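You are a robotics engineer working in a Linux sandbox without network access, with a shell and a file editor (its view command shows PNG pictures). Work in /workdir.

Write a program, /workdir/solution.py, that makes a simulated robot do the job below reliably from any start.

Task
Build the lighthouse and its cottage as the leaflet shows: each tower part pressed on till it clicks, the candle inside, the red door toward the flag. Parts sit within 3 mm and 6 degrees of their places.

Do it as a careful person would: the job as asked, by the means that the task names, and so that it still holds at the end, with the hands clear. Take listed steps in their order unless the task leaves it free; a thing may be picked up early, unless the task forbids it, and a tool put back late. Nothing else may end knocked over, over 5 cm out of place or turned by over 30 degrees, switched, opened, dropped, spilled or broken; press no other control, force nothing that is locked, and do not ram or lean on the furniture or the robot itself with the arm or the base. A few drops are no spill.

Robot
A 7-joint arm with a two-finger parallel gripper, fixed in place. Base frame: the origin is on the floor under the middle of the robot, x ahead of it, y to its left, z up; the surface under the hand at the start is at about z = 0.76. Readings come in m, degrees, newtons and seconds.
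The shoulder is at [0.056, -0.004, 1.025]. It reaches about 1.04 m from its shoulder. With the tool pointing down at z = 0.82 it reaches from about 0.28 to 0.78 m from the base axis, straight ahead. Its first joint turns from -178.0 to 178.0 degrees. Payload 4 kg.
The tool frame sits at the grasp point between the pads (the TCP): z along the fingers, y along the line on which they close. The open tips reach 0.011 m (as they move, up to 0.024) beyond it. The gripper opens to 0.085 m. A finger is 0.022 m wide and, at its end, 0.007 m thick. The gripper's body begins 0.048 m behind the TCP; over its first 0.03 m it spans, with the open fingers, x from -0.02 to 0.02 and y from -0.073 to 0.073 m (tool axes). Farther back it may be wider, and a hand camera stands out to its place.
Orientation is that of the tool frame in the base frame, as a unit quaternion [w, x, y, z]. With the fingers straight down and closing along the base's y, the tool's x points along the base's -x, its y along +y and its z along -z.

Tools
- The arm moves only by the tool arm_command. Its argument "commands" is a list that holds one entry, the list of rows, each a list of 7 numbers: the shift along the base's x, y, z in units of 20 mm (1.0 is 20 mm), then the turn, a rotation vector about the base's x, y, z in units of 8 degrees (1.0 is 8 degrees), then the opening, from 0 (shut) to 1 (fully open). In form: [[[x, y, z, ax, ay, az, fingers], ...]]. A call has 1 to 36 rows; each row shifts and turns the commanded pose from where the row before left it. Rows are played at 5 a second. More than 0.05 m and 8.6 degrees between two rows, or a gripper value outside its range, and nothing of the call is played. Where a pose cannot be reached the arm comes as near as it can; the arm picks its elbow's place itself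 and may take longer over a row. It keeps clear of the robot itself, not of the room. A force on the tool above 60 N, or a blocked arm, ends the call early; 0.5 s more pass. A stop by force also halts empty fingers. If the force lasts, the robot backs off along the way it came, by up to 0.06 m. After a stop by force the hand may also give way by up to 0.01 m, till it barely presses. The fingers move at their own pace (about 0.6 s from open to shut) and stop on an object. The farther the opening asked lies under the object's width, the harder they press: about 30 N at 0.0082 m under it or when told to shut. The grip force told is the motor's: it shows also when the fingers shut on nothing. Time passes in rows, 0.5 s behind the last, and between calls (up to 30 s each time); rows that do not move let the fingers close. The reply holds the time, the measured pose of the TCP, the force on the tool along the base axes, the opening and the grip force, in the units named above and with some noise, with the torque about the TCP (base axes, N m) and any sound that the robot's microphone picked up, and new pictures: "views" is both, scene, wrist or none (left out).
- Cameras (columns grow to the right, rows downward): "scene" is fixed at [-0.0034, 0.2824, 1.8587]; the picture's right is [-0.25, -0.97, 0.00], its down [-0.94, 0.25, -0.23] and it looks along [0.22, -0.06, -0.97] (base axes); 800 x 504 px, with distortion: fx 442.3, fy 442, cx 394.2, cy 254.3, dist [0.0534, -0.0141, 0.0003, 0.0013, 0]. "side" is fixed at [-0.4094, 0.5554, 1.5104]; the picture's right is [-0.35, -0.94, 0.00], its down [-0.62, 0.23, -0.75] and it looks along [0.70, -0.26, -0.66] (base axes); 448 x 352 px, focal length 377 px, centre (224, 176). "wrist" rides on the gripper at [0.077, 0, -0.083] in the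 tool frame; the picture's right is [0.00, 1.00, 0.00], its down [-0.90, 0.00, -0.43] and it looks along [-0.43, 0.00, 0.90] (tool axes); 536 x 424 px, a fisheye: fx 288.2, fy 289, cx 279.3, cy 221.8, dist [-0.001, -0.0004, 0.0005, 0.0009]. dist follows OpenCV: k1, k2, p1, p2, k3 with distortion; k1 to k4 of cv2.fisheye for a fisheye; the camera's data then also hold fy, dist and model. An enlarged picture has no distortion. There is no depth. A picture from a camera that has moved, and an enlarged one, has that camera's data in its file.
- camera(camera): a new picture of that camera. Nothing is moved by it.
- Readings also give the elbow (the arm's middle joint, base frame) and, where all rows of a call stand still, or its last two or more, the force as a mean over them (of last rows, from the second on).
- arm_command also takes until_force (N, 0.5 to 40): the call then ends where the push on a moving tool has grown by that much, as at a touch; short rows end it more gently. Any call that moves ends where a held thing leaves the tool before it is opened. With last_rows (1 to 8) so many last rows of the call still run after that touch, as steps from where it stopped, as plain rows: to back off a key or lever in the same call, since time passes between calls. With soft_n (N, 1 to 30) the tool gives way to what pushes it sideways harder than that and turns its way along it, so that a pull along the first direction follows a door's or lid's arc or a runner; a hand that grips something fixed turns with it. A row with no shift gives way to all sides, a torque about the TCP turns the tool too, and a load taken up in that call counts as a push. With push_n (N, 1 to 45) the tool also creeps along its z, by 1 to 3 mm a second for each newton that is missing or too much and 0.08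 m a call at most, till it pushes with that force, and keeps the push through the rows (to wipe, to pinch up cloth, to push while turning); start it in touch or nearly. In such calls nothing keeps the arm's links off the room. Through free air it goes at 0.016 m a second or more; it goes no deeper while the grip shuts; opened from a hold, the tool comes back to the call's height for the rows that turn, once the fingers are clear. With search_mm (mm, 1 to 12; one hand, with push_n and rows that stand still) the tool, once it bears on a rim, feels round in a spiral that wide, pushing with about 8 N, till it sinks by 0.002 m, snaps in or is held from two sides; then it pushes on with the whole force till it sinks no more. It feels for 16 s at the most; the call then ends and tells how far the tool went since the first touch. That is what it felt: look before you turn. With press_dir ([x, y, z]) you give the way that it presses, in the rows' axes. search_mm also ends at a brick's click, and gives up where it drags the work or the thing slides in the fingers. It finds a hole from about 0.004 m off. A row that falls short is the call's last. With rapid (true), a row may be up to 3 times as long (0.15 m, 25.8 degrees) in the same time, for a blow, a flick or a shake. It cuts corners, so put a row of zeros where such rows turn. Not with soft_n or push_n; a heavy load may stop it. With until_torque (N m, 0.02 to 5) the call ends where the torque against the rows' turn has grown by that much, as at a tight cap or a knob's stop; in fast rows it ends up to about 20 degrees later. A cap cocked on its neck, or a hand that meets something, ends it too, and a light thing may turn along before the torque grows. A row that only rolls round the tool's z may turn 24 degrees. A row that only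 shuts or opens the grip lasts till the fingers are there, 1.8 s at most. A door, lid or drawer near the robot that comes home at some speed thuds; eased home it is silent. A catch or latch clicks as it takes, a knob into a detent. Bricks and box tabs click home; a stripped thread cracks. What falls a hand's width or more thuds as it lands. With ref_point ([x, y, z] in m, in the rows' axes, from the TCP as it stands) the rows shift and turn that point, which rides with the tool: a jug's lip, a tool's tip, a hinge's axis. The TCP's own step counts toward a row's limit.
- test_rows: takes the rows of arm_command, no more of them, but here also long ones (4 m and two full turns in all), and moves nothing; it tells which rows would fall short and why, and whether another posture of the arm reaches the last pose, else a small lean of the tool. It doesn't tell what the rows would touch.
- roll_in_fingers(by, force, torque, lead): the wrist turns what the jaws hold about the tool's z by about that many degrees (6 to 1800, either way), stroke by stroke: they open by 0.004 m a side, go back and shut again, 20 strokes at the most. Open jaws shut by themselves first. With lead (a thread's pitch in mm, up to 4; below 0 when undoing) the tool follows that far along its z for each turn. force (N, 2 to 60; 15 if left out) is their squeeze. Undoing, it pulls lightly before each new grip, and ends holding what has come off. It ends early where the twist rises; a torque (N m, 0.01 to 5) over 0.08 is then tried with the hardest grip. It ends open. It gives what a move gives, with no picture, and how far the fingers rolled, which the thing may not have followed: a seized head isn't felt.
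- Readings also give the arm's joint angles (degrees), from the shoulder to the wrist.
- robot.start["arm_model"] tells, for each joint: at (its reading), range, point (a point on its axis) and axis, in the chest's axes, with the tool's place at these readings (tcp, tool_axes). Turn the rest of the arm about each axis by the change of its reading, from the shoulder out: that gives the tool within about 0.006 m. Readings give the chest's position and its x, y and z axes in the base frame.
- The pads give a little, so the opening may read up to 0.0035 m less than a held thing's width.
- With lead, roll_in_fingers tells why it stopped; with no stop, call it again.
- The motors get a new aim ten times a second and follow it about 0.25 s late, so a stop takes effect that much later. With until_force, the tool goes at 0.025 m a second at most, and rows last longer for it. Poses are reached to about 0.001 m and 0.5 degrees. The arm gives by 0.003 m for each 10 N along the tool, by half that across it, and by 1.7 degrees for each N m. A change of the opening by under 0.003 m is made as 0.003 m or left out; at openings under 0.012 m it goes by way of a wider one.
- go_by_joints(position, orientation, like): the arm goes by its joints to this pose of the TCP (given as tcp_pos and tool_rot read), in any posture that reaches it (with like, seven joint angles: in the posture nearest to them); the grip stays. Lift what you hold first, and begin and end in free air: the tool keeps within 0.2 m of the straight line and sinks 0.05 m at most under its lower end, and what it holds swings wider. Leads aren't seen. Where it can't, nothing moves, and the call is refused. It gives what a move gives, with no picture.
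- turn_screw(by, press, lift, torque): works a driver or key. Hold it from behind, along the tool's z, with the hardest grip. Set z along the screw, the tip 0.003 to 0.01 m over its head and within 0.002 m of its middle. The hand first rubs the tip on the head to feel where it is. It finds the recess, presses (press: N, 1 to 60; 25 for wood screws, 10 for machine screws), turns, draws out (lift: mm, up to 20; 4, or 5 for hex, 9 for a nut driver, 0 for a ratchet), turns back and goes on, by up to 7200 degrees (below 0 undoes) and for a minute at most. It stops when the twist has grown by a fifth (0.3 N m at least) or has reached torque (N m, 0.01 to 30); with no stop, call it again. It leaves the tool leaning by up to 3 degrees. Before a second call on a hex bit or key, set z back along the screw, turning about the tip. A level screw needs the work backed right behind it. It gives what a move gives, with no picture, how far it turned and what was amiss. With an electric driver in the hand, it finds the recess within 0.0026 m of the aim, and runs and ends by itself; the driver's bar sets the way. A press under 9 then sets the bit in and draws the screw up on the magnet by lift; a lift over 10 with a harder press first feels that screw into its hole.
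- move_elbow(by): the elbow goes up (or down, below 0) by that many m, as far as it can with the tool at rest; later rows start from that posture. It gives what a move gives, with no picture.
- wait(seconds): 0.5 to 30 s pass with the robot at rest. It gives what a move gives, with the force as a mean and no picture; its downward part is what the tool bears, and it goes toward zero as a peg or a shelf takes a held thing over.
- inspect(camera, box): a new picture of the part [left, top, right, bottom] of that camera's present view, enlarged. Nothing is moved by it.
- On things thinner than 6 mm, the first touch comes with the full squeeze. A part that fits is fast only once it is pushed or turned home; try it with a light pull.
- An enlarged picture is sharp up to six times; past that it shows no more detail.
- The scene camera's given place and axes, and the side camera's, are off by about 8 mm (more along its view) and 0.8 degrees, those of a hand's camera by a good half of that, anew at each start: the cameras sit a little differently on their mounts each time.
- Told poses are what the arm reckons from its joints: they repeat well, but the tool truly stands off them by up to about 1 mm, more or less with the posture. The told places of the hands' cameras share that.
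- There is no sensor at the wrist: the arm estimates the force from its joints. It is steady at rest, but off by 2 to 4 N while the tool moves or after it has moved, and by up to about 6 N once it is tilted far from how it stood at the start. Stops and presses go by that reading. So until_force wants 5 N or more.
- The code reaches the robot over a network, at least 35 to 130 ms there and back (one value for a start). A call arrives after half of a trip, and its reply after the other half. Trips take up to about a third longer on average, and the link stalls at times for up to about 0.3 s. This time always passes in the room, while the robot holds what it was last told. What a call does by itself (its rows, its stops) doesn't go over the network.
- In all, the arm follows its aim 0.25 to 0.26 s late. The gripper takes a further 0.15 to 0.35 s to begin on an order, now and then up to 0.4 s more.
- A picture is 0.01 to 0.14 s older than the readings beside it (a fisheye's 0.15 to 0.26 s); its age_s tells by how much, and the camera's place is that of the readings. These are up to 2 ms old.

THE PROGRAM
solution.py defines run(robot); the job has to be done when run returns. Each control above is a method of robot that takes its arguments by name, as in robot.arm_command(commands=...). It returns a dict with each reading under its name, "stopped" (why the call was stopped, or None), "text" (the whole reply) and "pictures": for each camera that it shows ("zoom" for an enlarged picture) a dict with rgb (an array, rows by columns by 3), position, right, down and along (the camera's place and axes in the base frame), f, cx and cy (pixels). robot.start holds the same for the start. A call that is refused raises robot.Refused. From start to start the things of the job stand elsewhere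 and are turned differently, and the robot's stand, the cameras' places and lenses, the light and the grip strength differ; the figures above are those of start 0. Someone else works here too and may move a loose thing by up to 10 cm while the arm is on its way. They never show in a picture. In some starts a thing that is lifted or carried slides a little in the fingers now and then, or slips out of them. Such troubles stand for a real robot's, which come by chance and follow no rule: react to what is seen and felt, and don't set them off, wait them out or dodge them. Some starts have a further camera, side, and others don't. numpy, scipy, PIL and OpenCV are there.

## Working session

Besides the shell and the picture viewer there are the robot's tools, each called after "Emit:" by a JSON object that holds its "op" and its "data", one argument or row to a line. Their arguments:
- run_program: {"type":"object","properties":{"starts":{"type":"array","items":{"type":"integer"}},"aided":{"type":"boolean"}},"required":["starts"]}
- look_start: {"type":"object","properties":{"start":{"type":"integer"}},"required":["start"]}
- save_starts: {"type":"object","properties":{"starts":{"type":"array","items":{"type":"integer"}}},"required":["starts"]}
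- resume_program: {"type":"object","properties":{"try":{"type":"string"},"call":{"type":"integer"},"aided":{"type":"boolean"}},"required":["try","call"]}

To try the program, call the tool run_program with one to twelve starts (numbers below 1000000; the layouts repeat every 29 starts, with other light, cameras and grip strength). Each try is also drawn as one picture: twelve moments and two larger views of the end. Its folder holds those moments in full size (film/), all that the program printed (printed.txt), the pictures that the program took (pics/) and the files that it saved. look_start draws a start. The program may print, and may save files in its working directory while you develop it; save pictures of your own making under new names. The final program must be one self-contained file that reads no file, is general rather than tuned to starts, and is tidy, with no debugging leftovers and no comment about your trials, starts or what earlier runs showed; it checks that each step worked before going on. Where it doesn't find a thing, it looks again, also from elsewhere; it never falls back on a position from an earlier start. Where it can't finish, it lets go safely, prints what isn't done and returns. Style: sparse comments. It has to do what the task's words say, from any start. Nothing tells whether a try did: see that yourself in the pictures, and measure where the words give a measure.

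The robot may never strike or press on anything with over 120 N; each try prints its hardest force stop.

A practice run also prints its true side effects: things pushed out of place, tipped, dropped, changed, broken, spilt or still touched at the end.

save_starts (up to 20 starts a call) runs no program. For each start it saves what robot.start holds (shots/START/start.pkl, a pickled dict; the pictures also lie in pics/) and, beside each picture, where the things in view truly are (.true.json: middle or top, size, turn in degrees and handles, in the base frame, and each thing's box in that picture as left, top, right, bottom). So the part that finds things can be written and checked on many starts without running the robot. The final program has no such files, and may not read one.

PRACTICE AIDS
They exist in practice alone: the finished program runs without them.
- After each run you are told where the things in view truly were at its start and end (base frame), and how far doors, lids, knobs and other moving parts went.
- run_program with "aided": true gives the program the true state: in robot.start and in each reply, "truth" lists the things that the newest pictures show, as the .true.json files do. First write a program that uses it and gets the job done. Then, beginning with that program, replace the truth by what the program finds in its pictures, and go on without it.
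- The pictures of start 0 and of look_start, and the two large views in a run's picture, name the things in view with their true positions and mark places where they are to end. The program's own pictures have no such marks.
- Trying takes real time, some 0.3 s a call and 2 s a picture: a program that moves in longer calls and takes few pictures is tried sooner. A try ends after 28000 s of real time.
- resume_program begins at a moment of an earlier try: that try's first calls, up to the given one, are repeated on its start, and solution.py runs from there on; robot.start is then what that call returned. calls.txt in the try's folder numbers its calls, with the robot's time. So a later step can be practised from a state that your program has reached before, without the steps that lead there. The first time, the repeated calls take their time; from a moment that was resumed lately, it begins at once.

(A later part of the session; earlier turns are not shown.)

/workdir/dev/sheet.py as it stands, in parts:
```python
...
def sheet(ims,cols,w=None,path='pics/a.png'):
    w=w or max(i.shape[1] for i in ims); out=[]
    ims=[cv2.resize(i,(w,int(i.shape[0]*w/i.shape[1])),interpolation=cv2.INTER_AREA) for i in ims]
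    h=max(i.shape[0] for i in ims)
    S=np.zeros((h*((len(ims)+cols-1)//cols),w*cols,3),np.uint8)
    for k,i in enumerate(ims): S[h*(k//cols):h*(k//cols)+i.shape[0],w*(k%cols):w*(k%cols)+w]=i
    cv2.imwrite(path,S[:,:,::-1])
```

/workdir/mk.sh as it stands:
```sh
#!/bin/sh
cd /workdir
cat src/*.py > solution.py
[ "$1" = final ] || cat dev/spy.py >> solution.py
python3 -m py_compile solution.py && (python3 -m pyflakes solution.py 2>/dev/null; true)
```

```bash
cd /workdir; ./mk.sh final; awk 'length>120' solution.py | wc -l; wc -l solution.py; grep -n -i -E "truth|print\(|open\(|pickle|debug|TODO" solution.py; cat src/a_geom.py; sed -n '1,/^class Arm/p' src/e_arm.py
```

```text
0
2042 solution.py
2035:        print(f"Stopped, {trouble}.")
2038:            print(f"Not in place: the {part.name}.")
2040:            print(f"In place, but not heard to click: the {part.name}.")
2042:    print(f"{placed} of {len(parts)} parts are in place and {builder.arm.snaps} joints have clicked.")
"""Builds the toy lighthouse of the leaflet, guided by the hand camera."""
import contextlib
import functools
import itertools

import cv2
import numpy as np
from scipy.ndimage import map_coordinates
from scipy.optimize import least_squares
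from scipy.spatial import ConvexHull
from scipy.spatial.transform import Rotation

MM = 0.001
X, Y, Z = np.eye(3)


# ---------------------------------------------------------------- geometry

def unit(v):
    v = np.asarray(v, float)
    return v / np.maximum(np.linalg.norm(v, axis=-1, keepdims=True), 1e-12)


def spin(vector):
    return cv2.Rodrigues(np.asarray(vector, float))[0]


def turn(axis, degrees):
    return spin(unit(axis) * np.radians(degrees))


def rotvec(R):
    return Rotation.from_matrix(R).as_rotvec()


def angle(a, b):
    return float(np.degrees(np.arccos(np.clip(unit(a) @ unit(b), -1, 1))))


def swing(a, b):
    """The shortest turn that takes direction a to direction b."""
    axis = np.cross(a, b)
    if np.linalg.norm(axis) < 1e-9:
        axis = np.cross(a, X if abs(a[0]) < 0.9 else Y)
    return turn(axis, angle(a, b))


def heading(v):
    return float(np.degrees(np.arctan2(v[1], v[0])))


def wrap(degrees, period=360):
    return (degrees + period / 2) % period - period / 2


def level(v):
    return np.array([v[0], v[1], 0.0])


class Pose:
    def __init__(self, R=None, p=(0, 0, 0)):
        self.R = np.eye(3) if R is None else np.array(R, float)
        self.p = np.array(p, float)

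    def __matmul__(self, other):
        return Pose(self.R @ other.R, self.R @ other.p + self.p)

    def __call__(self, points):
        return np.asarray(points, float) @ self.R.T + self.p

    def into(self, points):
        return (np.asarray(points, float) - self.p) @ self.R

    def inv(self):
        return Pose(self.R.T, -self.R.T @ self.p)

    def shifted(self, v):
        return Pose(self.R, self.p + v)

    def turned(self, R, about):
        return Pose(R @ self.R, about + R @ (self.p - about))

    def apart(self, other):
        return (float(np.linalg.norm(other.p - self.p)),
                float(np.degrees(np.linalg.norm(rotvec(other.R @ self.R.T)))))


class Cone:
    """A solid frustum on an axis along z."""

    def __init__(self, at, r0, z0, r1, z1):
        self.at, self.r0, self.z0, self.z1 = np.array([*at, 0.0]), r0, z0, z1
        self.slope = (r1 - r0) / (z1 - z0)

    def distance(self, points):
        x, y, z = (points - self.at).T
        side = (np.hypot(x, y) - self.r0 - self.slope * (np.clip(z, self.z0, self.z1) - self.z0))
        side = side / np.hypot(1, self.slope)
        ends = np.maximum(self.z0 - z, z - self.z1)
        return np.where((side > 0) & (ends > 0), np.hypot(side, ends), np.maximum(side, ends))

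    def hides(self, points, eye, slack):
        p, d = points - self.at, eye - points
        dz = np.where(np.abs(d[:, 2]) < 1e-9, 1e-9, d[:, 2])
        trim = min(slack, (self.z1 - self.z0) / 4)
        a, b = (self.z0 + trim - p[:, 2]) / dz, (self.z1 - trim - p[:, 2]) / dz
        first, last = np.maximum(np.minimum(a, b), 0), np.minimum(np.maximum(a, b), 1)
        r, dr = self.r0 - slack + self.slope * (p[:, 2] - self.z0), self.slope * dz
        A = d[:, 0] ** 2 + d[:, 1] ** 2 - dr ** 2
        B = p[:, 0] * d[:, 0] + p[:, 1] * d[:, 1] - r * dr
        C = p[:, 0] ** 2 + p[:, 1] ** 2 - r ** 2
        t = np.stack([first, last, np.clip(-B / np.maximum(A, 1e-12), first, last)])
        return (first < last) & ((A * t + 2 * B) * t + C < 0).any(0)

    def outline(self, eye):
        """The two lines along which the side turns away from the eye."""
        e = eye - self.at
        cosine = (self.r0 + self.slope * (e[2] - self.z0)) / max(np.hypot(e[0], e[1]), 1e-9)
        if abs(cosine) > 0.97:
            return []
        r1 = self.r0 + self.slope * (self.z1 - self.z0)
        sides = np.arctan2(e[1], e[0]) + np.array([-1, 1]) * np.arccos(cosine)
        outs = [np.array([np.cos(a), np.sin(a), 0]) for a in sides]
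        return [(self.at + o * self.r0 + Z * self.z0, self.at + o * r1 + Z * self.z1) for o in outs]


class Block:
    """A convex solid with flat faces."""

    def __init__(self, corners):
        self.corners = np.array(corners, float)
        self.hull = ConvexHull(self.corners)
        planes = np.unique(self.hull.equations.round(7), axis=0)
        self.normals, self.offsets = planes[:, :3], planes[:, 3]

    def distance(self, points):
        return (points @ self.normals.T + self.offsets).max(1)

    def hides(self, points, eye, slack):
        out = points @ self.normals.T + self.offsets + slack
        rate = (eye - points) @ self.normals.T
        t = -out / np.where(np.abs(rate) < 1e-12, 1e-12, rate)
        return np.where(rate < 0, t, 0).max(1).clip(0) < np.where(rate >= 0, t, 1).min(1).clip(None, 1)

    def creases(self):
        hull = self.hull
        for i, (face, near) in enumerate(zip(hull.simplices, hull.neighbors)):
            for k, j in enumerate(near):
                if j > i and hull.equations[i, :3] @ hull.equations[j, :3] < 0.99:
                    yield self.corners[np.delete(face, k)]


def box(xs, ys, zs):
    return np.array(list(itertools.product(xs, ys, zs)), float)


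def along(a, b, step):
    n = max(1, int(np.linalg.norm(b - a) / step))
    return a + np.outer((np.arange(n) + 0.5) / n, b - a), np.tile(unit(b - a), (n, 1))


def fill(triangle, step):
    n = int(max(np.linalg.norm(triangle - np.roll(triangle, 1, 0), axis=1)) / step) + 1
    return np.array([(i, j, n - i - j) for i in range(n + 1) for j in range(n + 1 - i)]) / n @ triangle


def thinned(points, size):
    return np.unique(np.round(points / size), axis=0, return_index=True)[1]


def circle(n):
    a = np.arange(n) * 2 * np.pi / n
    return np.stack([np.cos(a), np.sin(a), 0 * a], 1)


class Shape:
    """Solids, edges and coloured surface points of a thing. It is described in mm and kept in m."""

    def __init__(self, step=1.5, clear=False):
        self.step, self.clear = step * MM, clear
        self.solids = []
        self.points, self.tangents = np.zeros((0, 3)), np.zeros((0, 3))
        self.skin, self.colours = np.zeros((0, 3)), np.zeros(0, str)

    def _edge(self, points, tangents):
        self.points, self.tangents = np.vstack([self.points, points]), np.vstack([self.tangents, tangents])

    def cover(self, points, colour):
        self.skin = np.vstack([self.skin, points])
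        self.colours = np.append(self.colours, [colour] * len(points))
        return self

    def ring(self, r, z, at=(0, 0)):
        out = circle(max(12, int(2 * np.pi * r * MM / self.step)))
        self._edge((out * r + [*at, z]) * MM, np.cross(Z, out))
        return self

    def lathe(self, profile, colour="", at=(0, 0), rings=None):
        """A turned body; profile holds (radius, height) from below, rings the places with a sharp edge."""
        for i in range(len(profile)) if rings is None else rings:
            self.ring(*profile[i], at)
        closed = np.array([(0, profile[0][1]), *profile, (0, profile[-1][1])], float) * MM
        for a, b in zip(closed, closed[1:]):
            if b[1] > a[1]:
                self.solids.append(Cone(np.array(at) * MM, *a, *b))
            for r, z in np.linspace(a, b, int(np.linalg.norm(b - a) / (2.5 * self.step)) + 1, endpoint=False):
                out = circle(int(2 * np.pi * r / (2.5 * self.step)) + 3)
                self.cover(out * r + [at[0] * MM, at[1] * MM, z], colour)
        return self

    def block(self, corners, colour="", edges=True):
        solid = Block(np.array(corners, float) * MM)
        self.solids.append(solid)
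        for a, b in solid.creases() if edges else ():
            self._edge(*along(a, b, self.step))
        points = np.vstack([solid.corners] + [fill(solid.corners[f], 2 * self.step) for f in solid.hull.simplices])
        kept = np.union1d(np.arange(len(solid.corners)), thinned(points, 3 * self.step))
        return self.cover(points[kept], colour)

    def line(self, *corners):
        corners = np.array(corners, float) * MM
        for a, b in zip(corners, corners[1:]):
            self._edge(*along(a, b, self.step))
        return self

    def middle(self):
        return (self.skin.min(0) + self.skin.max(0)) / 2

    def radius(self):
        return float(np.linalg.norm(self.skin - self.middle, axis=1).max())

    def edges(self, eye):
        lines = [along(a, b, self.step) for s in self.solids if isinstance(s, Cone)
                 for a, b in s.outline(eye) if np.linalg.norm(b - a) > 1.713 * self.step]
        return (np.vstack([self.points] + [p for p, _ in lines]),
                np.vstack([self.tangents] + [t for _, t in lines]))

    def hides(self, points, eye, slack=0.15 * MM):
        hidden = np.zeros(len(points), bool)
        for solid in () if self.clear else self.solids:
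            hidden |= solid.hides(points, eye, slack)
        return hidden

    def distance(self, points):
        return np.min([solid.distance(points) for solid in self.solids], 0)


class Group(Shape):
    """Shapes that are fixed to each other; members holds (shape, pose)."""

    def __init__(self, members):
        super().__init__()
        self.members = members
        for shape, pose in members:
            self.skin, self.colours = np.vstack([self.skin, pose(shape.skin)]), np.append(self.colours, shape.colours)

    def edges(self, eye):
        found = [(pose, *shape.edges(pose.into(eye))) for shape, pose in self.members]
        return np.vstack([pose(p) for pose, p, _ in found]), np.vstack([t @ pose.R.T for pose, _, t in found])

    def hides(self, points, eye, slack=0.15 * MM):
        return np.any([shape.hides(pose.into(points), pose.into(eye), slack) for shape, pose in self.members], 0)


# ---------------------------------------------------------------- the arm

SPAN = 0.732
JOINT_STIFFNESS = np.array([1150, 1150, 1150, 1150, 575, 575, 575])  # N m / rad


class Trouble(Exception):
    """A step did not go as planned."""


class Kinematics:
    def __init__(self, start):
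        model = start["arm_model"]
        chest = Pose(np.array(start["chest axes"]).T, start["chest position"])
        self.zero, self.limits = np.radians(model["at"]), np.radians(model["range"])
        self.points, self.axes = chest(model["point"]), unit(np.array(model["axis"]) @ chest.R.T)
        self.tool = told_pose(start)

    def forward(self, q):
        R, p = np.eye(3), np.zeros(3)
        points, axes = np.zeros((7, 3)), np.zeros((7, 3))
        for i in range(7):
            points[i], axes[i] = R @ self.points[i] + p, R @ self.axes[i]
            R = R @ spin(self.axes[i] * (q[i] - self.zero[i]))
            p = points[i] - R @ self.points[i]
        tool = Pose(R, p) @ self.tool
        return tool, np.vstack([np.cross(axes, tool.p - points).T, 0.2 * axes.T])

    def descend(self, pose, q):
        low, high = self.limits.T + np.radians([[5, 5, 5, 8, 5, 4, 8], [-5, -5, -5, -5, -5, -4, -8]])
        for i in range(40):
            tool, J = self.forward(q)
            error = np.r_[pose.p - tool.p, 0.2 * cv2.Rodrigues(pose.R @ tool.R.T)[0][:, 0]]
            if np.linalg.norm(error) < 0.7 * MM:
                return q
            inverse = J.T @ np.linalg.inv(J @ J.T + 2e-4 * np.eye(6))
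            upright = -0.3 * q * [0, 0, 1, 0, 0, 0, 0] * (i < 6)
            step = inverse @ error + upright - inverse @ (J @ upright)
            q = np.clip(q + step / max(1, np.abs(step).max() / 0.6), low, high)
        return None

    def wrist(self, tcp, direction):
        """Where the wrist is, seen from the shoulder."""
        return tcp - direction * np.linalg.norm(self.tool.p - self.points[5]) - self.points[1]

    def pulled_in(self, pose):
        wrist = self.wrist(pose.p, pose.R[:, 2])
        over = np.hypot(*wrist[:2]) - np.sqrt(max(SPAN ** 2 - wrist[2] ** 2, 0.01))
        return pose.shifted(-max(over, 0) * unit(level(wrist)))

    def solve(self, pose):
        """Joint angles (degrees) with the elbow up that reach a pose, or None."""
        wrist = self.wrist(pose.p, pose.R[:, 2])
        if not 0.25 < np.linalg.norm(wrist) < SPAN:
            return None
        found = []
        for roll, bend in ((0, 60), (0, -50), (90, 50), (-90, 50)):
            q = np.radians([heading(wrist), 45, 0, 75, roll, bend, 0])
            for last in (0, 120, -120):
                trial = np.r_[q[:6], np.radians(last)]
                if self.forward(trial)[0].R[:, 0] @ pose.R[:, 0] > self.forward(q)[0].R[:, 0] @ pose.R[:, 0]:
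                    q = trial
            q = self.descend(pose, q)
            if q is not None:
                found.append(np.degrees(q))
                if abs(found[-1][4]) < 60:
                    break
        return min(found, key=strain, default=None)


def strain(q):
    """How awkward a posture is: 0 is easy, 1 is near a joint's end."""
    over = [17 - q[1], abs(q[2]) - 30, 35 - q[3], q[3] - 125, abs(q[4]) - 70, abs(q[5]) - 100, abs(q[6]) - 110]
    return float(np.sum((np.maximum(over, 0) / [12, 60, 25, 15, 90, 15, 55]) ** 2))


def told_pose(reply):
    w, x, y, z = reply["tool_rot"]
    return Pose(Rotation.from_quat([x, y, z, w]).as_matrix(), reply["tcp_pos"])


class Arm:
```

Emit:
{"op": "run_program", "data": {
  "starts": [1102,1103,1104,1105,1106,1107,1108,1109,1110,1111,1112,1113]
}}

```text
start 1102: the program ran to its end; ended at 853 s after 566 calls; force stops 0; side effects: none; picture: runs/044_start1102/film.png
truly, at the start (base frame, m): rocky island middle [0.407, 0.307, 0.78], turned -50.0 degrees; battery candle middle [0.672, 0.183, 0.785], turned 149.0 degrees; white cottage middle [0.725, 0.123, 0.787], turned 138.0 degrees; blue cottage roof middle [0.629, -0.065, 0.782], turned 73.0 degrees; yellow flag pole middle [0.625, 0.124, 0.773], turned -46.0 degrees; large white storey middle [0.284, 0.545, 0.788], turned -46.0 degrees; large red storey middle [0.043, 0.581, 0.788], turned 36.0 degrees; small white storey middle [0.118, 0.691, 0.786], turned 85.0 degrees; small red storey middle [0.144, 0.445, 0.788], turned 69.0 degrees; blue gallery middle [0.188, 0.557, 0.781], turned -46.0 degrees; clear lantern middle [0.584, 0.168, 0.788], turned -144.0 degrees; red dome middle [0.571, 0.046, 0.788], turned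 141.0 degrees; cottage board middle [0.635, 0.092, 0.775], turned -45.0 degrees
truly, at the end (base frame, m): rocky island middle [0.407, 0.307, 0.78], turned -50.0 degrees; battery candle middle [0.385, 0.352, 0.957], turned 174.0 degrees; white cottage middle [0.443, 0.274, 0.808], turned -50.0 degrees; blue cottage roof middle [0.443, 0.274, 0.833], turned 130.0 degrees; yellow flag pole middle [0.39, 0.25, 0.822], turned -50.0 degrees; large white storey middle [0.385, 0.352, 0.814], turned -49.0 degrees; large red storey middle [0.385, 0.352, 0.846], turned -14.0 degrees; small white storey middle [0.385, 0.352, 0.878], turned 40.0 degrees; small red storey middle [0.385, 0.352, 0.91], turned 34.0 degrees; blue gallery middle [0.385, 0.352, 0.935], turned -81.0 degrees; clear lantern middle [0.385, 0.352, 0.96], turned -119.0 degrees; red dome middle [0.385, 0.352, 0.99], turned -179.0 degrees; cottage board middle [0.635, 0.092, 0.775], turned -45.0 degrees; lighthouse leaflet middle [0.594, 0.495, 0.893], turned -45.0 degrees; tower board middle [0.188, 0.557, 0.764], turned -46.0 degrees
11 of 11 parts are in place and 7 joints have clicked.

start 1103: the program ran to its end; ended at 923 s after 611 calls; force stops 0; side effects: none; picture: runs/044_start1103/film.png
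truly, at the start (base frame, m): rocky island middle [0.479, 0.396, 0.78], turned -37.0 degrees; battery candle middle [0.66, 0.108, 0.785], turned 155.0 degrees; white cottage middle [0.689, 0.198, 0.787], turned -149.0 degrees; blue cottage roof middle [0.724, 0.036, 0.782], turned 50.0 degrees; yellow flag pole middle [0.791, 0.105, 0.77], turned 72.0 degrees; large white storey middle [0.351, 0.623, 0.788], turned -43.0 degrees; large red storey middle [0.198, 0.643, 0.788], turned 170.0 degrees; small white storey middle [0.161, 0.722, 0.788], turned -149.0 degrees; small red storey middle [0.298, 0.467, 0.787], turned -80.0 degrees; blue gallery middle [0.175, 0.529, 0.779], turned -133.0 degrees; clear lantern middle [0.717, 0.287, 0.788], turned 13.0 degrees; red dome middle [0.587, 0.12, 0.788], turned -135.0 degrees; tower board middle [0.255, 0.631, 0.764], turned -43.0 degrees
truly, at the end (base frame, m): rocky island middle [0.479, 0.396, 0.78], turned -37.0 degrees; battery candle middle [0.447, 0.436, 0.957], turned -180.0 degrees; white cottage middle [0.521, 0.372, 0.808], turned -37.0 degrees; blue cottage roof middle [0.521, 0.373, 0.833], turned 143.0 degrees; yellow flag pole middle [0.475, 0.337, 0.822], turned -36.0 degrees; large white storey middle [0.447, 0.435, 0.813], turned -37.0 degrees; large red storey middle [0.447, 0.435, 0.846], turned 133.0 degrees; small white storey middle [0.447, 0.435, 0.878], turned 143.0 degrees; small red storey middle [0.447, 0.435, 0.91], turned -177.0 degrees; blue gallery middle [0.447, 0.435, 0.935], turned -140.0 degrees; clear lantern middle [0.447, 0.435, 0.959], turned 36.0 degrees; red dome middle [0.447, 0.435, 0.99], turned -112.0 degrees; cottage board middle [0.691, 0.175, 0.775], turned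 -45.0 degrees; lighthouse leaflet middle [0.664, 0.566, 0.893], turned -45.0 degrees; tower board middle [0.255, 0.631, 0.764], turned -43.0 degrees
11 of 11 parts are in place and 7 joints have clicked.

start 1104: the program ran to its end; ended at 631 s after 231 calls; force stops 0; side effects: none; picture: runs/044_start1104/film.png
truly, at the start (base frame, m): rocky island middle [0.373, 0.472, 0.78], turned -45.0 degrees; battery candle middle [0.425, 0.252, 0.785], turned -173.0 degrees; white cottage middle [0.556, 0.271, 0.787], turned 146.0 degrees; blue cottage roof middle [0.64, 0.078, 0.779], turned 42.0 degrees; yellow flag pole middle [0.663, 0.16, 0.773], turned -138.0 degrees; large white storey middle [0.229, 0.631, 0.788], turned -50.0 degrees; large red storey middle [0.167, 0.532, 0.788], turned -135.0 degrees; small white storey middle [0.101, 0.723, 0.788], turned -102.0 degrees; small red storey middle [0.095, 0.591, 0.788], turned -149.0 degrees; blue gallery middle [0.135, 0.65, 0.781], turned -50.0 degrees; clear lantern middle [0.562, 0.372, 0.788], turned -72.0 degrees; red dome middle [0.666, 0.236, 0.788], turned -53.0 degrees; tower board middle [0.135, 0.65, 0.764], turned -50.0 degrees
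truly, at the end (base frame, m): rocky island middle [0.373, 0.472, 0.78], turned -45.0 degrees; battery candle middle [0.425, 0.252, 0.785], turned -173.0 degrees; white cottage middle [0.556, 0.271, 0.787], turned 146.0 degrees; blue cottage roof middle [0.64, 0.078, 0.779], turned 42.0 degrees; yellow flag pole middle [0.663, 0.16, 0.773], turned -138.0 degrees; large white storey middle [0.229, 0.631, 0.788], turned -50.0 degrees; large red storey middle [0.167, 0.532, 0.788], turned -135.0 degrees; small white storey middle [0.101, 0.723, 0.788], turned -102.0 degrees; small red storey middle [0.095, 0.591, 0.788], turned -149.0 degrees; blue gallery middle [0.135, 0.65, 0.781], turned -50.0 degrees; clear lantern middle [0.562, 0.372, 0.788], turned -72.0 degrees; red dome middle [0.666, 0.236, 0.788], turned -53.0 degrees; tower board middle [0.135, 0.65, 0.764], turned -50.0 degrees; wrapped whale biscuit middle [0.106, 0.951, 0.813], turned -9.0 degrees; wrapped whale biscuit middle [0.224, 0.934, 0.831], turned -8.0 degrees; striped menu card middle [0.274, 0.848, 0.802], turned -10.0 degrees
Stopped, the cottage: it is nowhere in sight.
Not in place: the cottage.
Not in place: the flag.
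Not in place: the roof.
Not in place: the large white storey.
Not in place: the large red storey.
Not in place: the small white storey.
Not in place: the small red storey.
Not in place: the gallery.
Not in place: the candle.
Not in place: the lantern.
Not in place: the dome.
0 of 11 parts are in place and 0 joints have clicked.

start 1105: the program ran to its end; ended at 907 s after 587 calls; force stops 0; side effects: none; picture: runs/044_start1105/film.png
truly, at the start (base frame, m): rocky island middle [0.484, 0.365, 0.78], turned 48.0 degrees; battery candle middle [0.72, 0.292, 0.785], turned -4.0 degrees; white cottage middle [0.75, 0.169, 0.787], turned -10.0 degrees; blue cottage roof middle [0.716, 0.009, 0.782], turned 163.0 degrees; yellow flag pole middle [0.84, 0.027, 0.764], turned 174.0 degrees; large white storey middle [0.34, 0.561, 0.788], turned -102.0 degrees; large red storey middle [0.185, 0.524, 0.788], turned -112.0 degrees; small white storey middle [0.365, 0.46, 0.786], turned -131.0 degrees; small red storey middle [0.113, 0.57, 0.786], turned 151.0 degrees; blue gallery middle [0.266, 0.643, 0.781], turned -13.0 degrees; clear lantern middle [0.534, 0.147, 0.784], turned -12.0 degrees; red dome middle [0.662, 0.248, 0.788], turned 56.0 degrees; lighthouse leaflet middle [0.7, 0.53, 0.893], turned -45.0 degrees; cottage board middle [0.726, 0.14, 0.775], turned -45.0 degrees
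truly, at the end (base frame, m): rocky island middle [0.484, 0.365, 0.78], turned 48.0 degrees; battery candle middle [0.443, 0.338, 0.957], turned 14.0 degrees; white cottage middle [0.513, 0.406, 0.808], turned 48.0 degrees; blue cottage roof middle [0.513, 0.406, 0.833], turned 48.0 degrees; yellow flag pole middle [0.543, 0.356, 0.822], turned 49.0 degrees; large white storey middle [0.443, 0.337, 0.814], turned -132.0 degrees; large red storey middle [0.443, 0.337, 0.846], turned -154.0 degrees; small white storey middle [0.443, 0.337, 0.878], turned 138.0 degrees; small red storey middle [0.443, 0.337, 0.91], turned 125.0 degrees; blue gallery middle [0.443, 0.337, 0.935], turned -75.0 degrees; clear lantern middle [0.443, 0.337, 0.96], turned 8.0 degrees; red dome middle [0.443, 0.337, 0.99], turned 75.0 degrees; lighthouse leaflet middle [0.7, 0.53, 0.893], turned -45.0 degrees; cottage board middle [0.726, 0.14, 0.775], turned -45.0 degrees; tower board middle [0.285, 0.594, 0.764], turned -41.0 degrees
11 of 11 parts are in place and 7 joints have clicked.

start 1106: the program ran to its end; ended at 860 s after 568 calls; force stops 0; side effects: none; picture: runs/044_start1106/film.png
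truly, at the start (base frame, m): rocky island middle [0.468, 0.393, 0.78], turned -23.0 degrees; battery candle middle [0.647, 0.204, 0.785], turned 131.0 degrees; white cottage middle [0.774, 0.146, 0.787], turned 75.0 degrees; blue cottage roof middle [0.693, 0.043, 0.782], turned -88.0 degrees; yellow flag pole middle [0.615, 0.17, 0.773], turned -149.0 degrees; large white storey middle [0.328, 0.567, 0.788], turned 77.0 degrees; large red storey middle [0.073, 0.64, 0.786], turned 87.0 degrees; small white storey middle [0.207, 0.751, 0.788], turned -131.0 degrees; small red storey middle [0.242, 0.464, 0.788], turned 7.0 degrees; blue gallery middle [0.245, 0.626, 0.781], turned -47.0 degrees; clear lantern middle [0.7, 0.24, 0.788], turned 52.0 degrees; red dome middle [0.607, 0.074, 0.786], turned -142.0 degrees; tower board middle [0.245, 0.626, 0.764], turned -47.0 degrees
truly, at the end (base frame, m): rocky island middle [0.468, 0.393, 0.78], turned -23.0 degrees; battery candle middle [0.428, 0.423, 0.957], turned 169.0 degrees; white cottage middle [0.515, 0.38, 0.808], turned -23.0 degrees; blue cottage roof middle [0.515, 0.38, 0.833], turned -23.0 degrees; yellow flag pole middle [0.479, 0.334, 0.822], turned -24.0 degrees; large white storey middle [0.429, 0.423, 0.813], turned 67.0 degrees; large red storey middle [0.429, 0.423, 0.845], turned 107.0 degrees; small white storey middle [0.429, 0.423, 0.878], turned 155.0 degrees; small red storey middle [0.429, 0.423, 0.91], turned -16.0 degrees; blue gallery middle [0.429, 0.423, 0.935], turned -84.0 degrees; clear lantern middle [0.429, 0.423, 0.959], turned 92.0 degrees; red dome middle [0.429, 0.423, 0.989], turned -121.0 degrees; lighthouse leaflet middle [0.664, 0.566, 0.893], turned -45.0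 degrees; cottage board middle [0.707, 0.156, 0.775], turned -49.0 degrees; tower board middle [0.245, 0.626, 0.764], turned -47.0 degrees
11 of 11 parts are in place and 7 joints have clicked.

start 1107: the program ran to its end; ended at 898 s after 595 calls; force stops 0; side effects: none; picture: runs/044_start1107/film.png
truly, at the start (base frame, m): rocky island middle [0.422, 0.428, 0.78], turned -44.0 degrees; battery candle middle [0.6, 0.164, 0.785], turned -63.0 degrees; white cottage middle [0.703, 0.277, 0.787], turned -128.0 degrees; blue cottage roof middle [0.717, 0.111, 0.782], turned -49.0 degrees; yellow flag pole middle [0.689, 0.339, 0.772], turned 149.0 degrees; large white storey middle [0.181, 0.583, 0.788], turned 116.0 degrees; large red storey middle [0.129, 0.712, 0.788], turned 91.0 degrees; small white storey middle [0.088, 0.636, 0.788], turned 130.0 degrees; small red storey middle [0.3, 0.545, 0.786], turned 59.0 degrees; blue gallery middle [0.217, 0.667, 0.781], turned -44.0 degrees; clear lantern middle [0.594, 0.308, 0.788], turned -80.0 degrees; red dome middle [0.638, 0.047, 0.786], turned -40.0 degrees; cottage board middle [0.67, 0.194, 0.775], turned -42.0 degrees
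truly, at the end (base frame, m): rocky island middle [0.422, 0.428, 0.78], turned -44.0 degrees; battery candle middle [0.396, 0.471, 0.957], turned -32.0 degrees; white cottage middle [0.461, 0.399, 0.808], turned -44.0 degrees; blue cottage roof middle [0.461, 0.399, 0.833], turned -44.0 degrees; yellow flag pole middle [0.41, 0.37, 0.822], turned -44.0 degrees; large white storey middle [0.396, 0.471, 0.814], turned 136.0 degrees; large red storey middle [0.396, 0.471, 0.846], turned 62.0 degrees; small white storey middle [0.396, 0.471, 0.878], turned 137.0 degrees; small red storey middle [0.396, 0.471, 0.91], turned 6.0 degrees; blue gallery middle [0.396, 0.471, 0.935], turned -72.0 degrees; clear lantern middle [0.396, 0.471, 0.96], turned -59.0 degrees; red dome middle [0.396, 0.471, 0.99], turned -31.0 degrees; lighthouse leaflet middle [0.629, 0.601, 0.893], turned -45.0 degrees; cottage board middle [0.67, 0.194, 0.775], turned -42.0 degrees; tower board middle [0.217, 0.667, 0.764], turned -44.0 degrees
11 of 11 parts are in place and 7 joints have clicked.

start 1108: the program ran to its end; ended at 997 s after 656 calls; force stops 0; side effects: none; picture: runs/044_start1108/film.png
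truly, at the start (base frame, m): rocky island middle [0.415, 0.415, 0.78], turned -44.0 degrees; battery candle middle [0.476, 0.174, 0.785], turned 132.0 degrees; white cottage middle [0.624, 0.203, 0.787], turned -83.0 degrees; blue cottage roof middle [0.679, 0.101, 0.782], turned 118.0 degrees; yellow flag pole middle [0.698, 0.242, 0.773], turned 38.0 degrees; large white storey middle [0.296, 0.565, 0.788], turned 107.0 degrees; large red storey middle [0.068, 0.553, 0.787], turned -73.0 degrees; small white storey middle [0.207, 0.669, 0.788], turned -5.0 degrees; small red storey middle [0.001, 0.63, 0.786], turned -9.0 degrees; blue gallery middle [0.075, 0.676, 0.781], turned -38.0 degrees; clear lantern middle [0.534, 0.264, 0.785], turned 33.0 degrees; red dome middle [0.52, 0.123, 0.788], turned -162.0 degrees; tower board middle [0.177, 0.626, 0.764], turned -47.0 degrees
truly, at the end (base frame, m): rocky island middle [0.415, 0.415, 0.78], turned -44.0 degrees; battery candle middle [0.389, 0.457, 0.957], turned 162.0 degrees; white cottage middle [0.454, 0.385, 0.808], turned -44.0 degrees; blue cottage roof middle [0.454, 0.385, 0.833], turned 136.0 degrees; yellow flag pole middle [0.403, 0.356, 0.822], turned -45.0 degrees; large white storey middle [0.389, 0.457, 0.814], turned 137.0 degrees; large red storey middle [0.389, 0.457, 0.846], turned -70.0 degrees; small white storey middle [0.389, 0.457, 0.878], turned -45.0 degrees; small red storey middle [0.389, 0.457, 0.91], turned -133.0 degrees; blue gallery middle [0.389, 0.457, 0.935], turned -83.0 degrees; clear lantern middle [0.389, 0.457, 0.96], turned 123.0 degrees; red dome middle [0.389, 0.457, 0.99], turned -124.0 degrees; lighthouse leaflet middle [0.594, 0.565, 0.893], turned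 -45.0 degrees; cottage board middle [0.633, 0.158, 0.775], turned -47.0 degrees; tower board middle [0.177, 0.626, 0.764], turned -47.0 degrees
11 of 11 parts are in place and 7 joints have clicked.

start 1109: the program ran to its end; ended at 842 s after 566 calls; force stops 0; side effects: none; picture: runs/044_start1109/film.png
truly, at the start (base frame, m): rocky island middle [0.526, 0.365, 0.78], turned -44.0 degrees; battery candle middle [0.769, 0.211, 0.785], turned -67.0 degrees; white cottage middle [0.742, 0.155, 0.787], turned -65.0 degrees; blue cottage roof middle [0.73, 0.024, 0.782], turned -136.0 degrees; yellow flag pole middle [0.575, 0.141, 0.77], turned -69.0 degrees; large white storey middle [0.423, 0.532, 0.787], turned -128.0 degrees; large red storey middle [0.121, 0.629, 0.786], turned -57.0 degrees; small white storey middle [0.234, 0.679, 0.788], turned 90.0 degrees; small red storey middle [0.201, 0.532, 0.788], turned -173.0 degrees; blue gallery middle [0.324, 0.455, 0.781], turned 35.0 degrees; clear lantern middle [0.699, 0.254, 0.788], turned -91.0 degrees; red dome middle [0.661, 0.065, 0.788], turned -53.0 degrees; tower board middle [0.283, 0.592, 0.764], turned -42.0 degrees
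truly, at the end (base frame, m): rocky island middle [0.526, 0.365, 0.78], turned -44.0 degrees; battery candle middle [0.5, 0.408, 0.957], turned -36.0 degrees; white cottage middle [0.566, 0.336, 0.808], turned -44.0 degrees; blue cottage roof middle [0.566, 0.336, 0.833], turned -44.0 degrees; yellow flag pole middle [0.514, 0.307, 0.822], turned -46.0 degrees; large white storey middle [0.5, 0.408, 0.814], turned -44.0 degrees; large red storey middle [0.5, 0.408, 0.846], turned -145.0 degrees; small white storey middle [0.5, 0.408, 0.878], turned 45.0 degrees; small red storey middle [0.5, 0.408, 0.91], turned 159.0 degrees; blue gallery middle [0.5, 0.408, 0.935], turned 21.0 degrees; clear lantern middle [0.5, 0.408, 0.96], turned -60.0 degrees; red dome middle [0.5, 0.408, 0.99], turned -7.0 degrees; lighthouse leaflet middle [0.7, 0.53, 0.893], turned -45.0 degrees; cottage board middle [0.734, 0.134, 0.775], turned -47.0 degrees; tower board middle [0.283, 0.592, 0.764], turned -42.0 degrees
11 of 11 parts are in place and 7 joints have clicked.

start 1110: the program ran to its end; ended at 1061 s after 718 calls; force stops 0; side effects: none; picture: runs/044_start1110/film.png
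truly, at the start (base frame, m): rocky island middle [0.369, 0.513, 0.78], turned -47.0 degrees; battery candle middle [0.613, 0.242, 0.785], turned -54.0 degrees; white cottage middle [0.553, 0.432, 0.787], turned -65.0 degrees; blue cottage roof middle [0.643, 0.165, 0.781], turned -104.0 degrees; yellow flag pole middle [0.629, 0.362, 0.77], turned 92.0 degrees; large white storey middle [0.26, 0.709, 0.788], turned -42.0 degrees; large red storey middle [0.016, 0.717, 0.788], turned -65.0 degrees; small white storey middle [0.161, 0.783, 0.788], turned 101.0 degrees; small red storey middle [0.208, 0.612, 0.788], turned 124.0 degrees; blue gallery middle [0.116, 0.656, 0.781], turned 122.0 degrees; clear lantern middle [0.533, 0.314, 0.788], turned 36.0 degrees; red dome middle [0.502, 0.206, 0.788], turned 1.0 degrees; cottage board middle [0.561, 0.283, 0.775], turned -49.0 degrees
truly, at the end (base frame, m): rocky island middle [0.368, 0.513, 0.78], turned -47.0 degrees; battery candle middle [0.344, 0.556, 0.957], turned -12.0 degrees; white cottage middle [0.406, 0.482, 0.808], turned -47.0 degrees; blue cottage roof middle [0.406, 0.481, 0.833], turned -48.0 degrees; yellow flag pole middle [0.354, 0.455, 0.822], turned -47.0 degrees; large white storey middle [0.344, 0.557, 0.814], turned -49.0 degrees; large red storey middle [0.345, 0.557, 0.846], turned -99.0 degrees; small white storey middle [0.345, 0.557, 0.878], turned 42.0 degrees; small red storey middle [0.345, 0.557, 0.91], turned 107.0 degrees; blue gallery middle [0.345, 0.557, 0.935], turned 108.0 degrees; clear lantern middle [0.345, 0.557, 0.959], turned 65.0 degrees; red dome middle [0.345, 0.557, 0.99], turned 44.0 degrees; cottage board middle [0.561, 0.283, 0.775], turned -49.0 degrees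; lighthouse leaflet middle [0.558, 0.672, 0.893], turned -45.0 degrees; tower board middle [0.164, 0.715, 0.764], turned -42.0 degrees
11 of 11 parts are in place and 7 joints have clicked.

start 1111: the program ran to its end; ended at 883 s after 592 calls; force stops 0; side effects: none; picture: runs/044_start1111/film.png
truly, at the start (base frame, m): rocky island middle [0.505, 0.349, 0.78], turned 140.0 degrees; battery candle middle [0.606, 0.103, 0.785], turned -120.0 degrees; white cottage middle [0.769, 0.139, 0.787], turned 78.0 degrees; blue cottage roof middle [0.788, 0.013, 0.782], turned 170.0 degrees; yellow flag pole middle [0.891, 0.105, 0.764], turned 119.0 degrees; large white storey middle [0.414, 0.517, 0.787], turned -70.0 degrees; large red storey middle [0.128, 0.614, 0.788], turned 63.0 degrees; small white storey middle [0.233, 0.673, 0.788], turned -92.0 degrees; small red storey middle [0.163, 0.545, 0.788], turned -127.0 degrees; blue gallery middle [0.309, 0.579, 0.781], turned -170.0 degrees; clear lantern middle [0.72, 0.252, 0.788], turned -127.0 degrees; red dome middle [0.673, 0.094, 0.788], turned -45.0 degrees
truly, at the end (base frame, m): rocky island middle [0.505, 0.349, 0.78], turned 140.0 degrees; battery candle middle [0.534, 0.309, 0.957], turned -99.0 degrees; white cottage middle [0.464, 0.376, 0.808], turned 140.0 degrees; blue cottage roof middle [0.464, 0.376, 0.833], turned 140.0 degrees; yellow flag pole middle [0.512, 0.408, 0.822], turned 140.0 degrees; large white storey middle [0.534, 0.309, 0.813], turned -130.0 degrees; large red storey middle [0.534, 0.309, 0.845], turned 22.0 degrees; small white storey middle [0.534, 0.309, 0.878], turned -131.0 degrees; small red storey middle [0.534, 0.309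, 0.91], turned -167.0 degrees; blue gallery middle [0.534, 0.309, 0.935], turned 164.0 degrees; clear lantern middle [0.534, 0.309, 0.959], turned -107.0 degrees; red dome middle [0.534, 0.309, 0.989], turned -25.0 degrees; lighthouse leaflet middle [0.7, 0.53, 0.893], turned -45.0 degrees; tower board middle [0.28, 0.585, 0.764], turned -45.0 degrees; cottage board middle [0.726, 0.14, 0.775], turned -45.0 degrees
11 of 11 parts are in place and 7 joints have clicked.

start 1112: the program ran to its end; ended at 986 s after 661 calls; force stops 0; side effects: none; picture: runs/044_start1112/film.png
truly, at the start (base frame, m): rocky island middle [0.526, 0.442, 0.78], turned -43.0 degrees; battery candle middle [0.74, 0.036, 0.785], turned 54.0 degrees; white cottage middle [0.781, 0.302, 0.787], turned 88.0 degrees; blue cottage roof middle [0.708, 0.21, 0.782], turned 87.0 degrees; yellow flag pole middle [0.86, 0.128, 0.766], turned -82.0 degrees; large white storey middle [0.382, 0.605, 0.788], turned 119.0 degrees; large red storey middle [0.347, 0.527, 0.785], turned -38.0 degrees; small white storey middle [0.227, 0.792, 0.788], turned 158.0 degrees; small red storey middle [0.292, 0.579, 0.788], turned -46.0 degrees; blue gallery middle [0.193, 0.639, 0.781], turned 160.0 degrees; clear lantern middle [0.644, 0.274, 0.788], turned 95.0 degrees; red dome middle [0.634, 0.116, 0.785], turned 6.0 degrees; cottage board middle [0.726, 0.21, 0.775], turned -45.0 degrees
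truly, at the end (base frame, m): rocky island middle [0.527, 0.444, 0.78], turned -42.0 degrees; battery candle middle [0.5, 0.486, 0.957], turned 101.0 degrees; white cottage middle [0.567, 0.416, 0.808], turned -42.0 degrees; blue cottage roof middle [0.568, 0.415, 0.833], turned 138.0 degrees; yellow flag pole middle [0.518, 0.386, 0.822], turned -43.0 degrees; large white storey middle [0.5, 0.486, 0.814], turned 138.0 degrees; large red storey middle [0.5, 0.486, 0.846], turned -125.0 degrees; small white storey middle [0.5, 0.486, 0.878], turned 138.0 degrees; small red storey middle [0.5, 0.486, 0.91], turned -59.0 degrees; blue gallery middle [0.5, 0.486, 0.935], turned 131.0 degrees; clear lantern middle [0.5, 0.486, 0.96], turned 112.0 degrees; red dome middle [0.5, 0.486, 0.99], turned -68.0 degrees; lighthouse leaflet middle [0.7, 0.601, 0.893], turned -45.0 degrees; cottage board middle [0.726, 0.21, 0.775], turned -45.0 degrees; tower board middle [0.282, 0.674, 0.764], turned -46.0 degrees
11 of 11 parts are in place and 7 joints have clicked.

start 1113: the program ran to its end; ended at 861 s after 565 calls; force stops 0; side effects: none; picture: runs/044_start1113/film.png
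truly, at the start (base frame, m): rocky island middle [0.45, 0.385, 0.78], turned -103.0 degrees; battery candle middle [0.713, 0.015, 0.785], turned 92.0 degrees; white cottage middle [0.544, 0.184, 0.787], turned -98.0 degrees; blue cottage roof middle [0.743, 0.121, 0.782], turned 135.0 degrees; yellow flag pole middle [0.662, 0.21, 0.773], turned -83.0 degrees; large white storey middle [0.33, 0.548, 0.788], turned -148.0 degrees; large red storey middle [0.152, 0.663, 0.788], turned 103.0 degrees; small white storey middle [0.184, 0.58, 0.788], turned -53.0 degrees; small red storey middle [0.213, 0.484, 0.788], turned 103.0 degrees; blue gallery middle [0.245, 0.62, 0.781], turned -45.0 degrees; clear lantern middle [0.631, 0.319, 0.786], turned 143.0 degrees; red dome middle [0.754, 0.232, 0.788], turned 157.0 degrees; tower board middle [0.245, 0.62, 0.764], turned -45.0 degrees
truly, at the end (base frame, m): rocky island middle [0.45, 0.385, 0.78], turned -103.0 degrees; battery candle middle [0.472, 0.429, 0.957], turned 140.0 degrees; white cottage middle [0.445, 0.336, 0.808], turned -103.0 degrees; blue cottage roof middle [0.445, 0.336, 0.833], turned 77.0 degrees; yellow flag pole middle [0.394, 0.364, 0.822], turned -103.0 degrees; large white storey middle [0.472, 0.429, 0.814], turned 166.0 degrees; large red storey middle [0.472, 0.429, 0.846], turned 48.0 degrees; small white storey middle [0.472, 0.429, 0.878], turned -103.0 degrees; small red storey middle [0.472, 0.429, 0.91], turned 90.0 degrees; blue gallery middle [0.472, 0.429, 0.935], turned -74.0 degrees; clear lantern middle [0.472, 0.429, 0.96], turned -125.0 degrees; red dome middle [0.472, 0.429, 0.99], turned -171.0 degrees; cottage board middle [0.691, 0.175, 0.775], turned -45.0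 degrees; lighthouse leaflet middle [0.664, 0.566, 0.893], turned -45.0 degrees; tower board middle [0.245, 0.62, 0.764], turned -45.0 degrees
11 of 11 parts are in place and 7 joints have clicked.
```

```bash
cd /workdir; ls runs/044_start1104 runs/044_start1104/pics | head -30; ls runs/044_start1104/pics | wc -l; cat dev/sheet.py; python3 - <<'E'
import sys,glob; sys.path.insert(0,'/workdir/dev')
from sheet import *
from PIL import Image
import numpy as np
fs=sorted(glob.glob('/workdir/runs/044_start1104/pics/*_zoom.png'),key=lambda f:int(f.split('/')[-1].split('_')[0]))
print([f.split('/')[-1][:-9] for f in fs])
sheet([np.array(Image.open(f).convert('RGB')) for f in fs[:20]],5,310)
E
```

```text
runs/044_start1104:
calls.txt
film
film.png
pics
printed.txt
solution.py

runs/044_start1104/pics:
000_scene.json
000_scene.png
000_side.json
000_side.png
000_wrist.json
000_wrist.png
001_zoom.json
001_zoom.png
005_zoom.json
005_zoom.png
006_zoom.json
006_zoom.png
009_zoom.json
009_zoom.png
013_zoom.json
013_zoom.png
017_zoom.json
017_zoom.png
020_zoom.json
020_zoom.png
024_zoom.json
160
import sys,pickle,numpy as np,cv2
def sheet(ims,cols,w=None,path='pics/a.png'):
    w=w or max(i.shape[1] for i in ims); out=[]
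    ims=[cv2.resize(i,(w,int(i.shape[0]*w/i.shape[1])),interpolation=cv2.INTER_AREA) for i in ims]
    h=max(i.shape[0] for i in ims)
    S=np.zeros((h*((len(ims)+cols-1)//cols),w*cols,3),np.uint8)
    for k,i in enumerate(ims): S[h*(k//cols):h*(k//cols)+i.shape[0],w*(k%cols):w*(k%cols)+w]=i
    cv2.imwrite(path,S[:,:,::-1])
['001', '005', '006', '009', '013', '017', '020', '024', '030', '034', '037', '041', '045', '049', '052', '056', '059', '063', '067', '073', '077', '081', '084', '088', '091', '095', '098', '102', '105', '108', '111', '115', '118', '121', '124', '128', '131', '134', '137', '141', '144', '148', '151', '155', '158', '161', '165', '168', '172', '175', '178', '182', '185', '188', '192', '195', '198', '202', '205', '209', '212', '216', '219', '222', '226', '229', '232', '236', '239', '242', '245', '248', '252', '255', '258', '261', '264']
```

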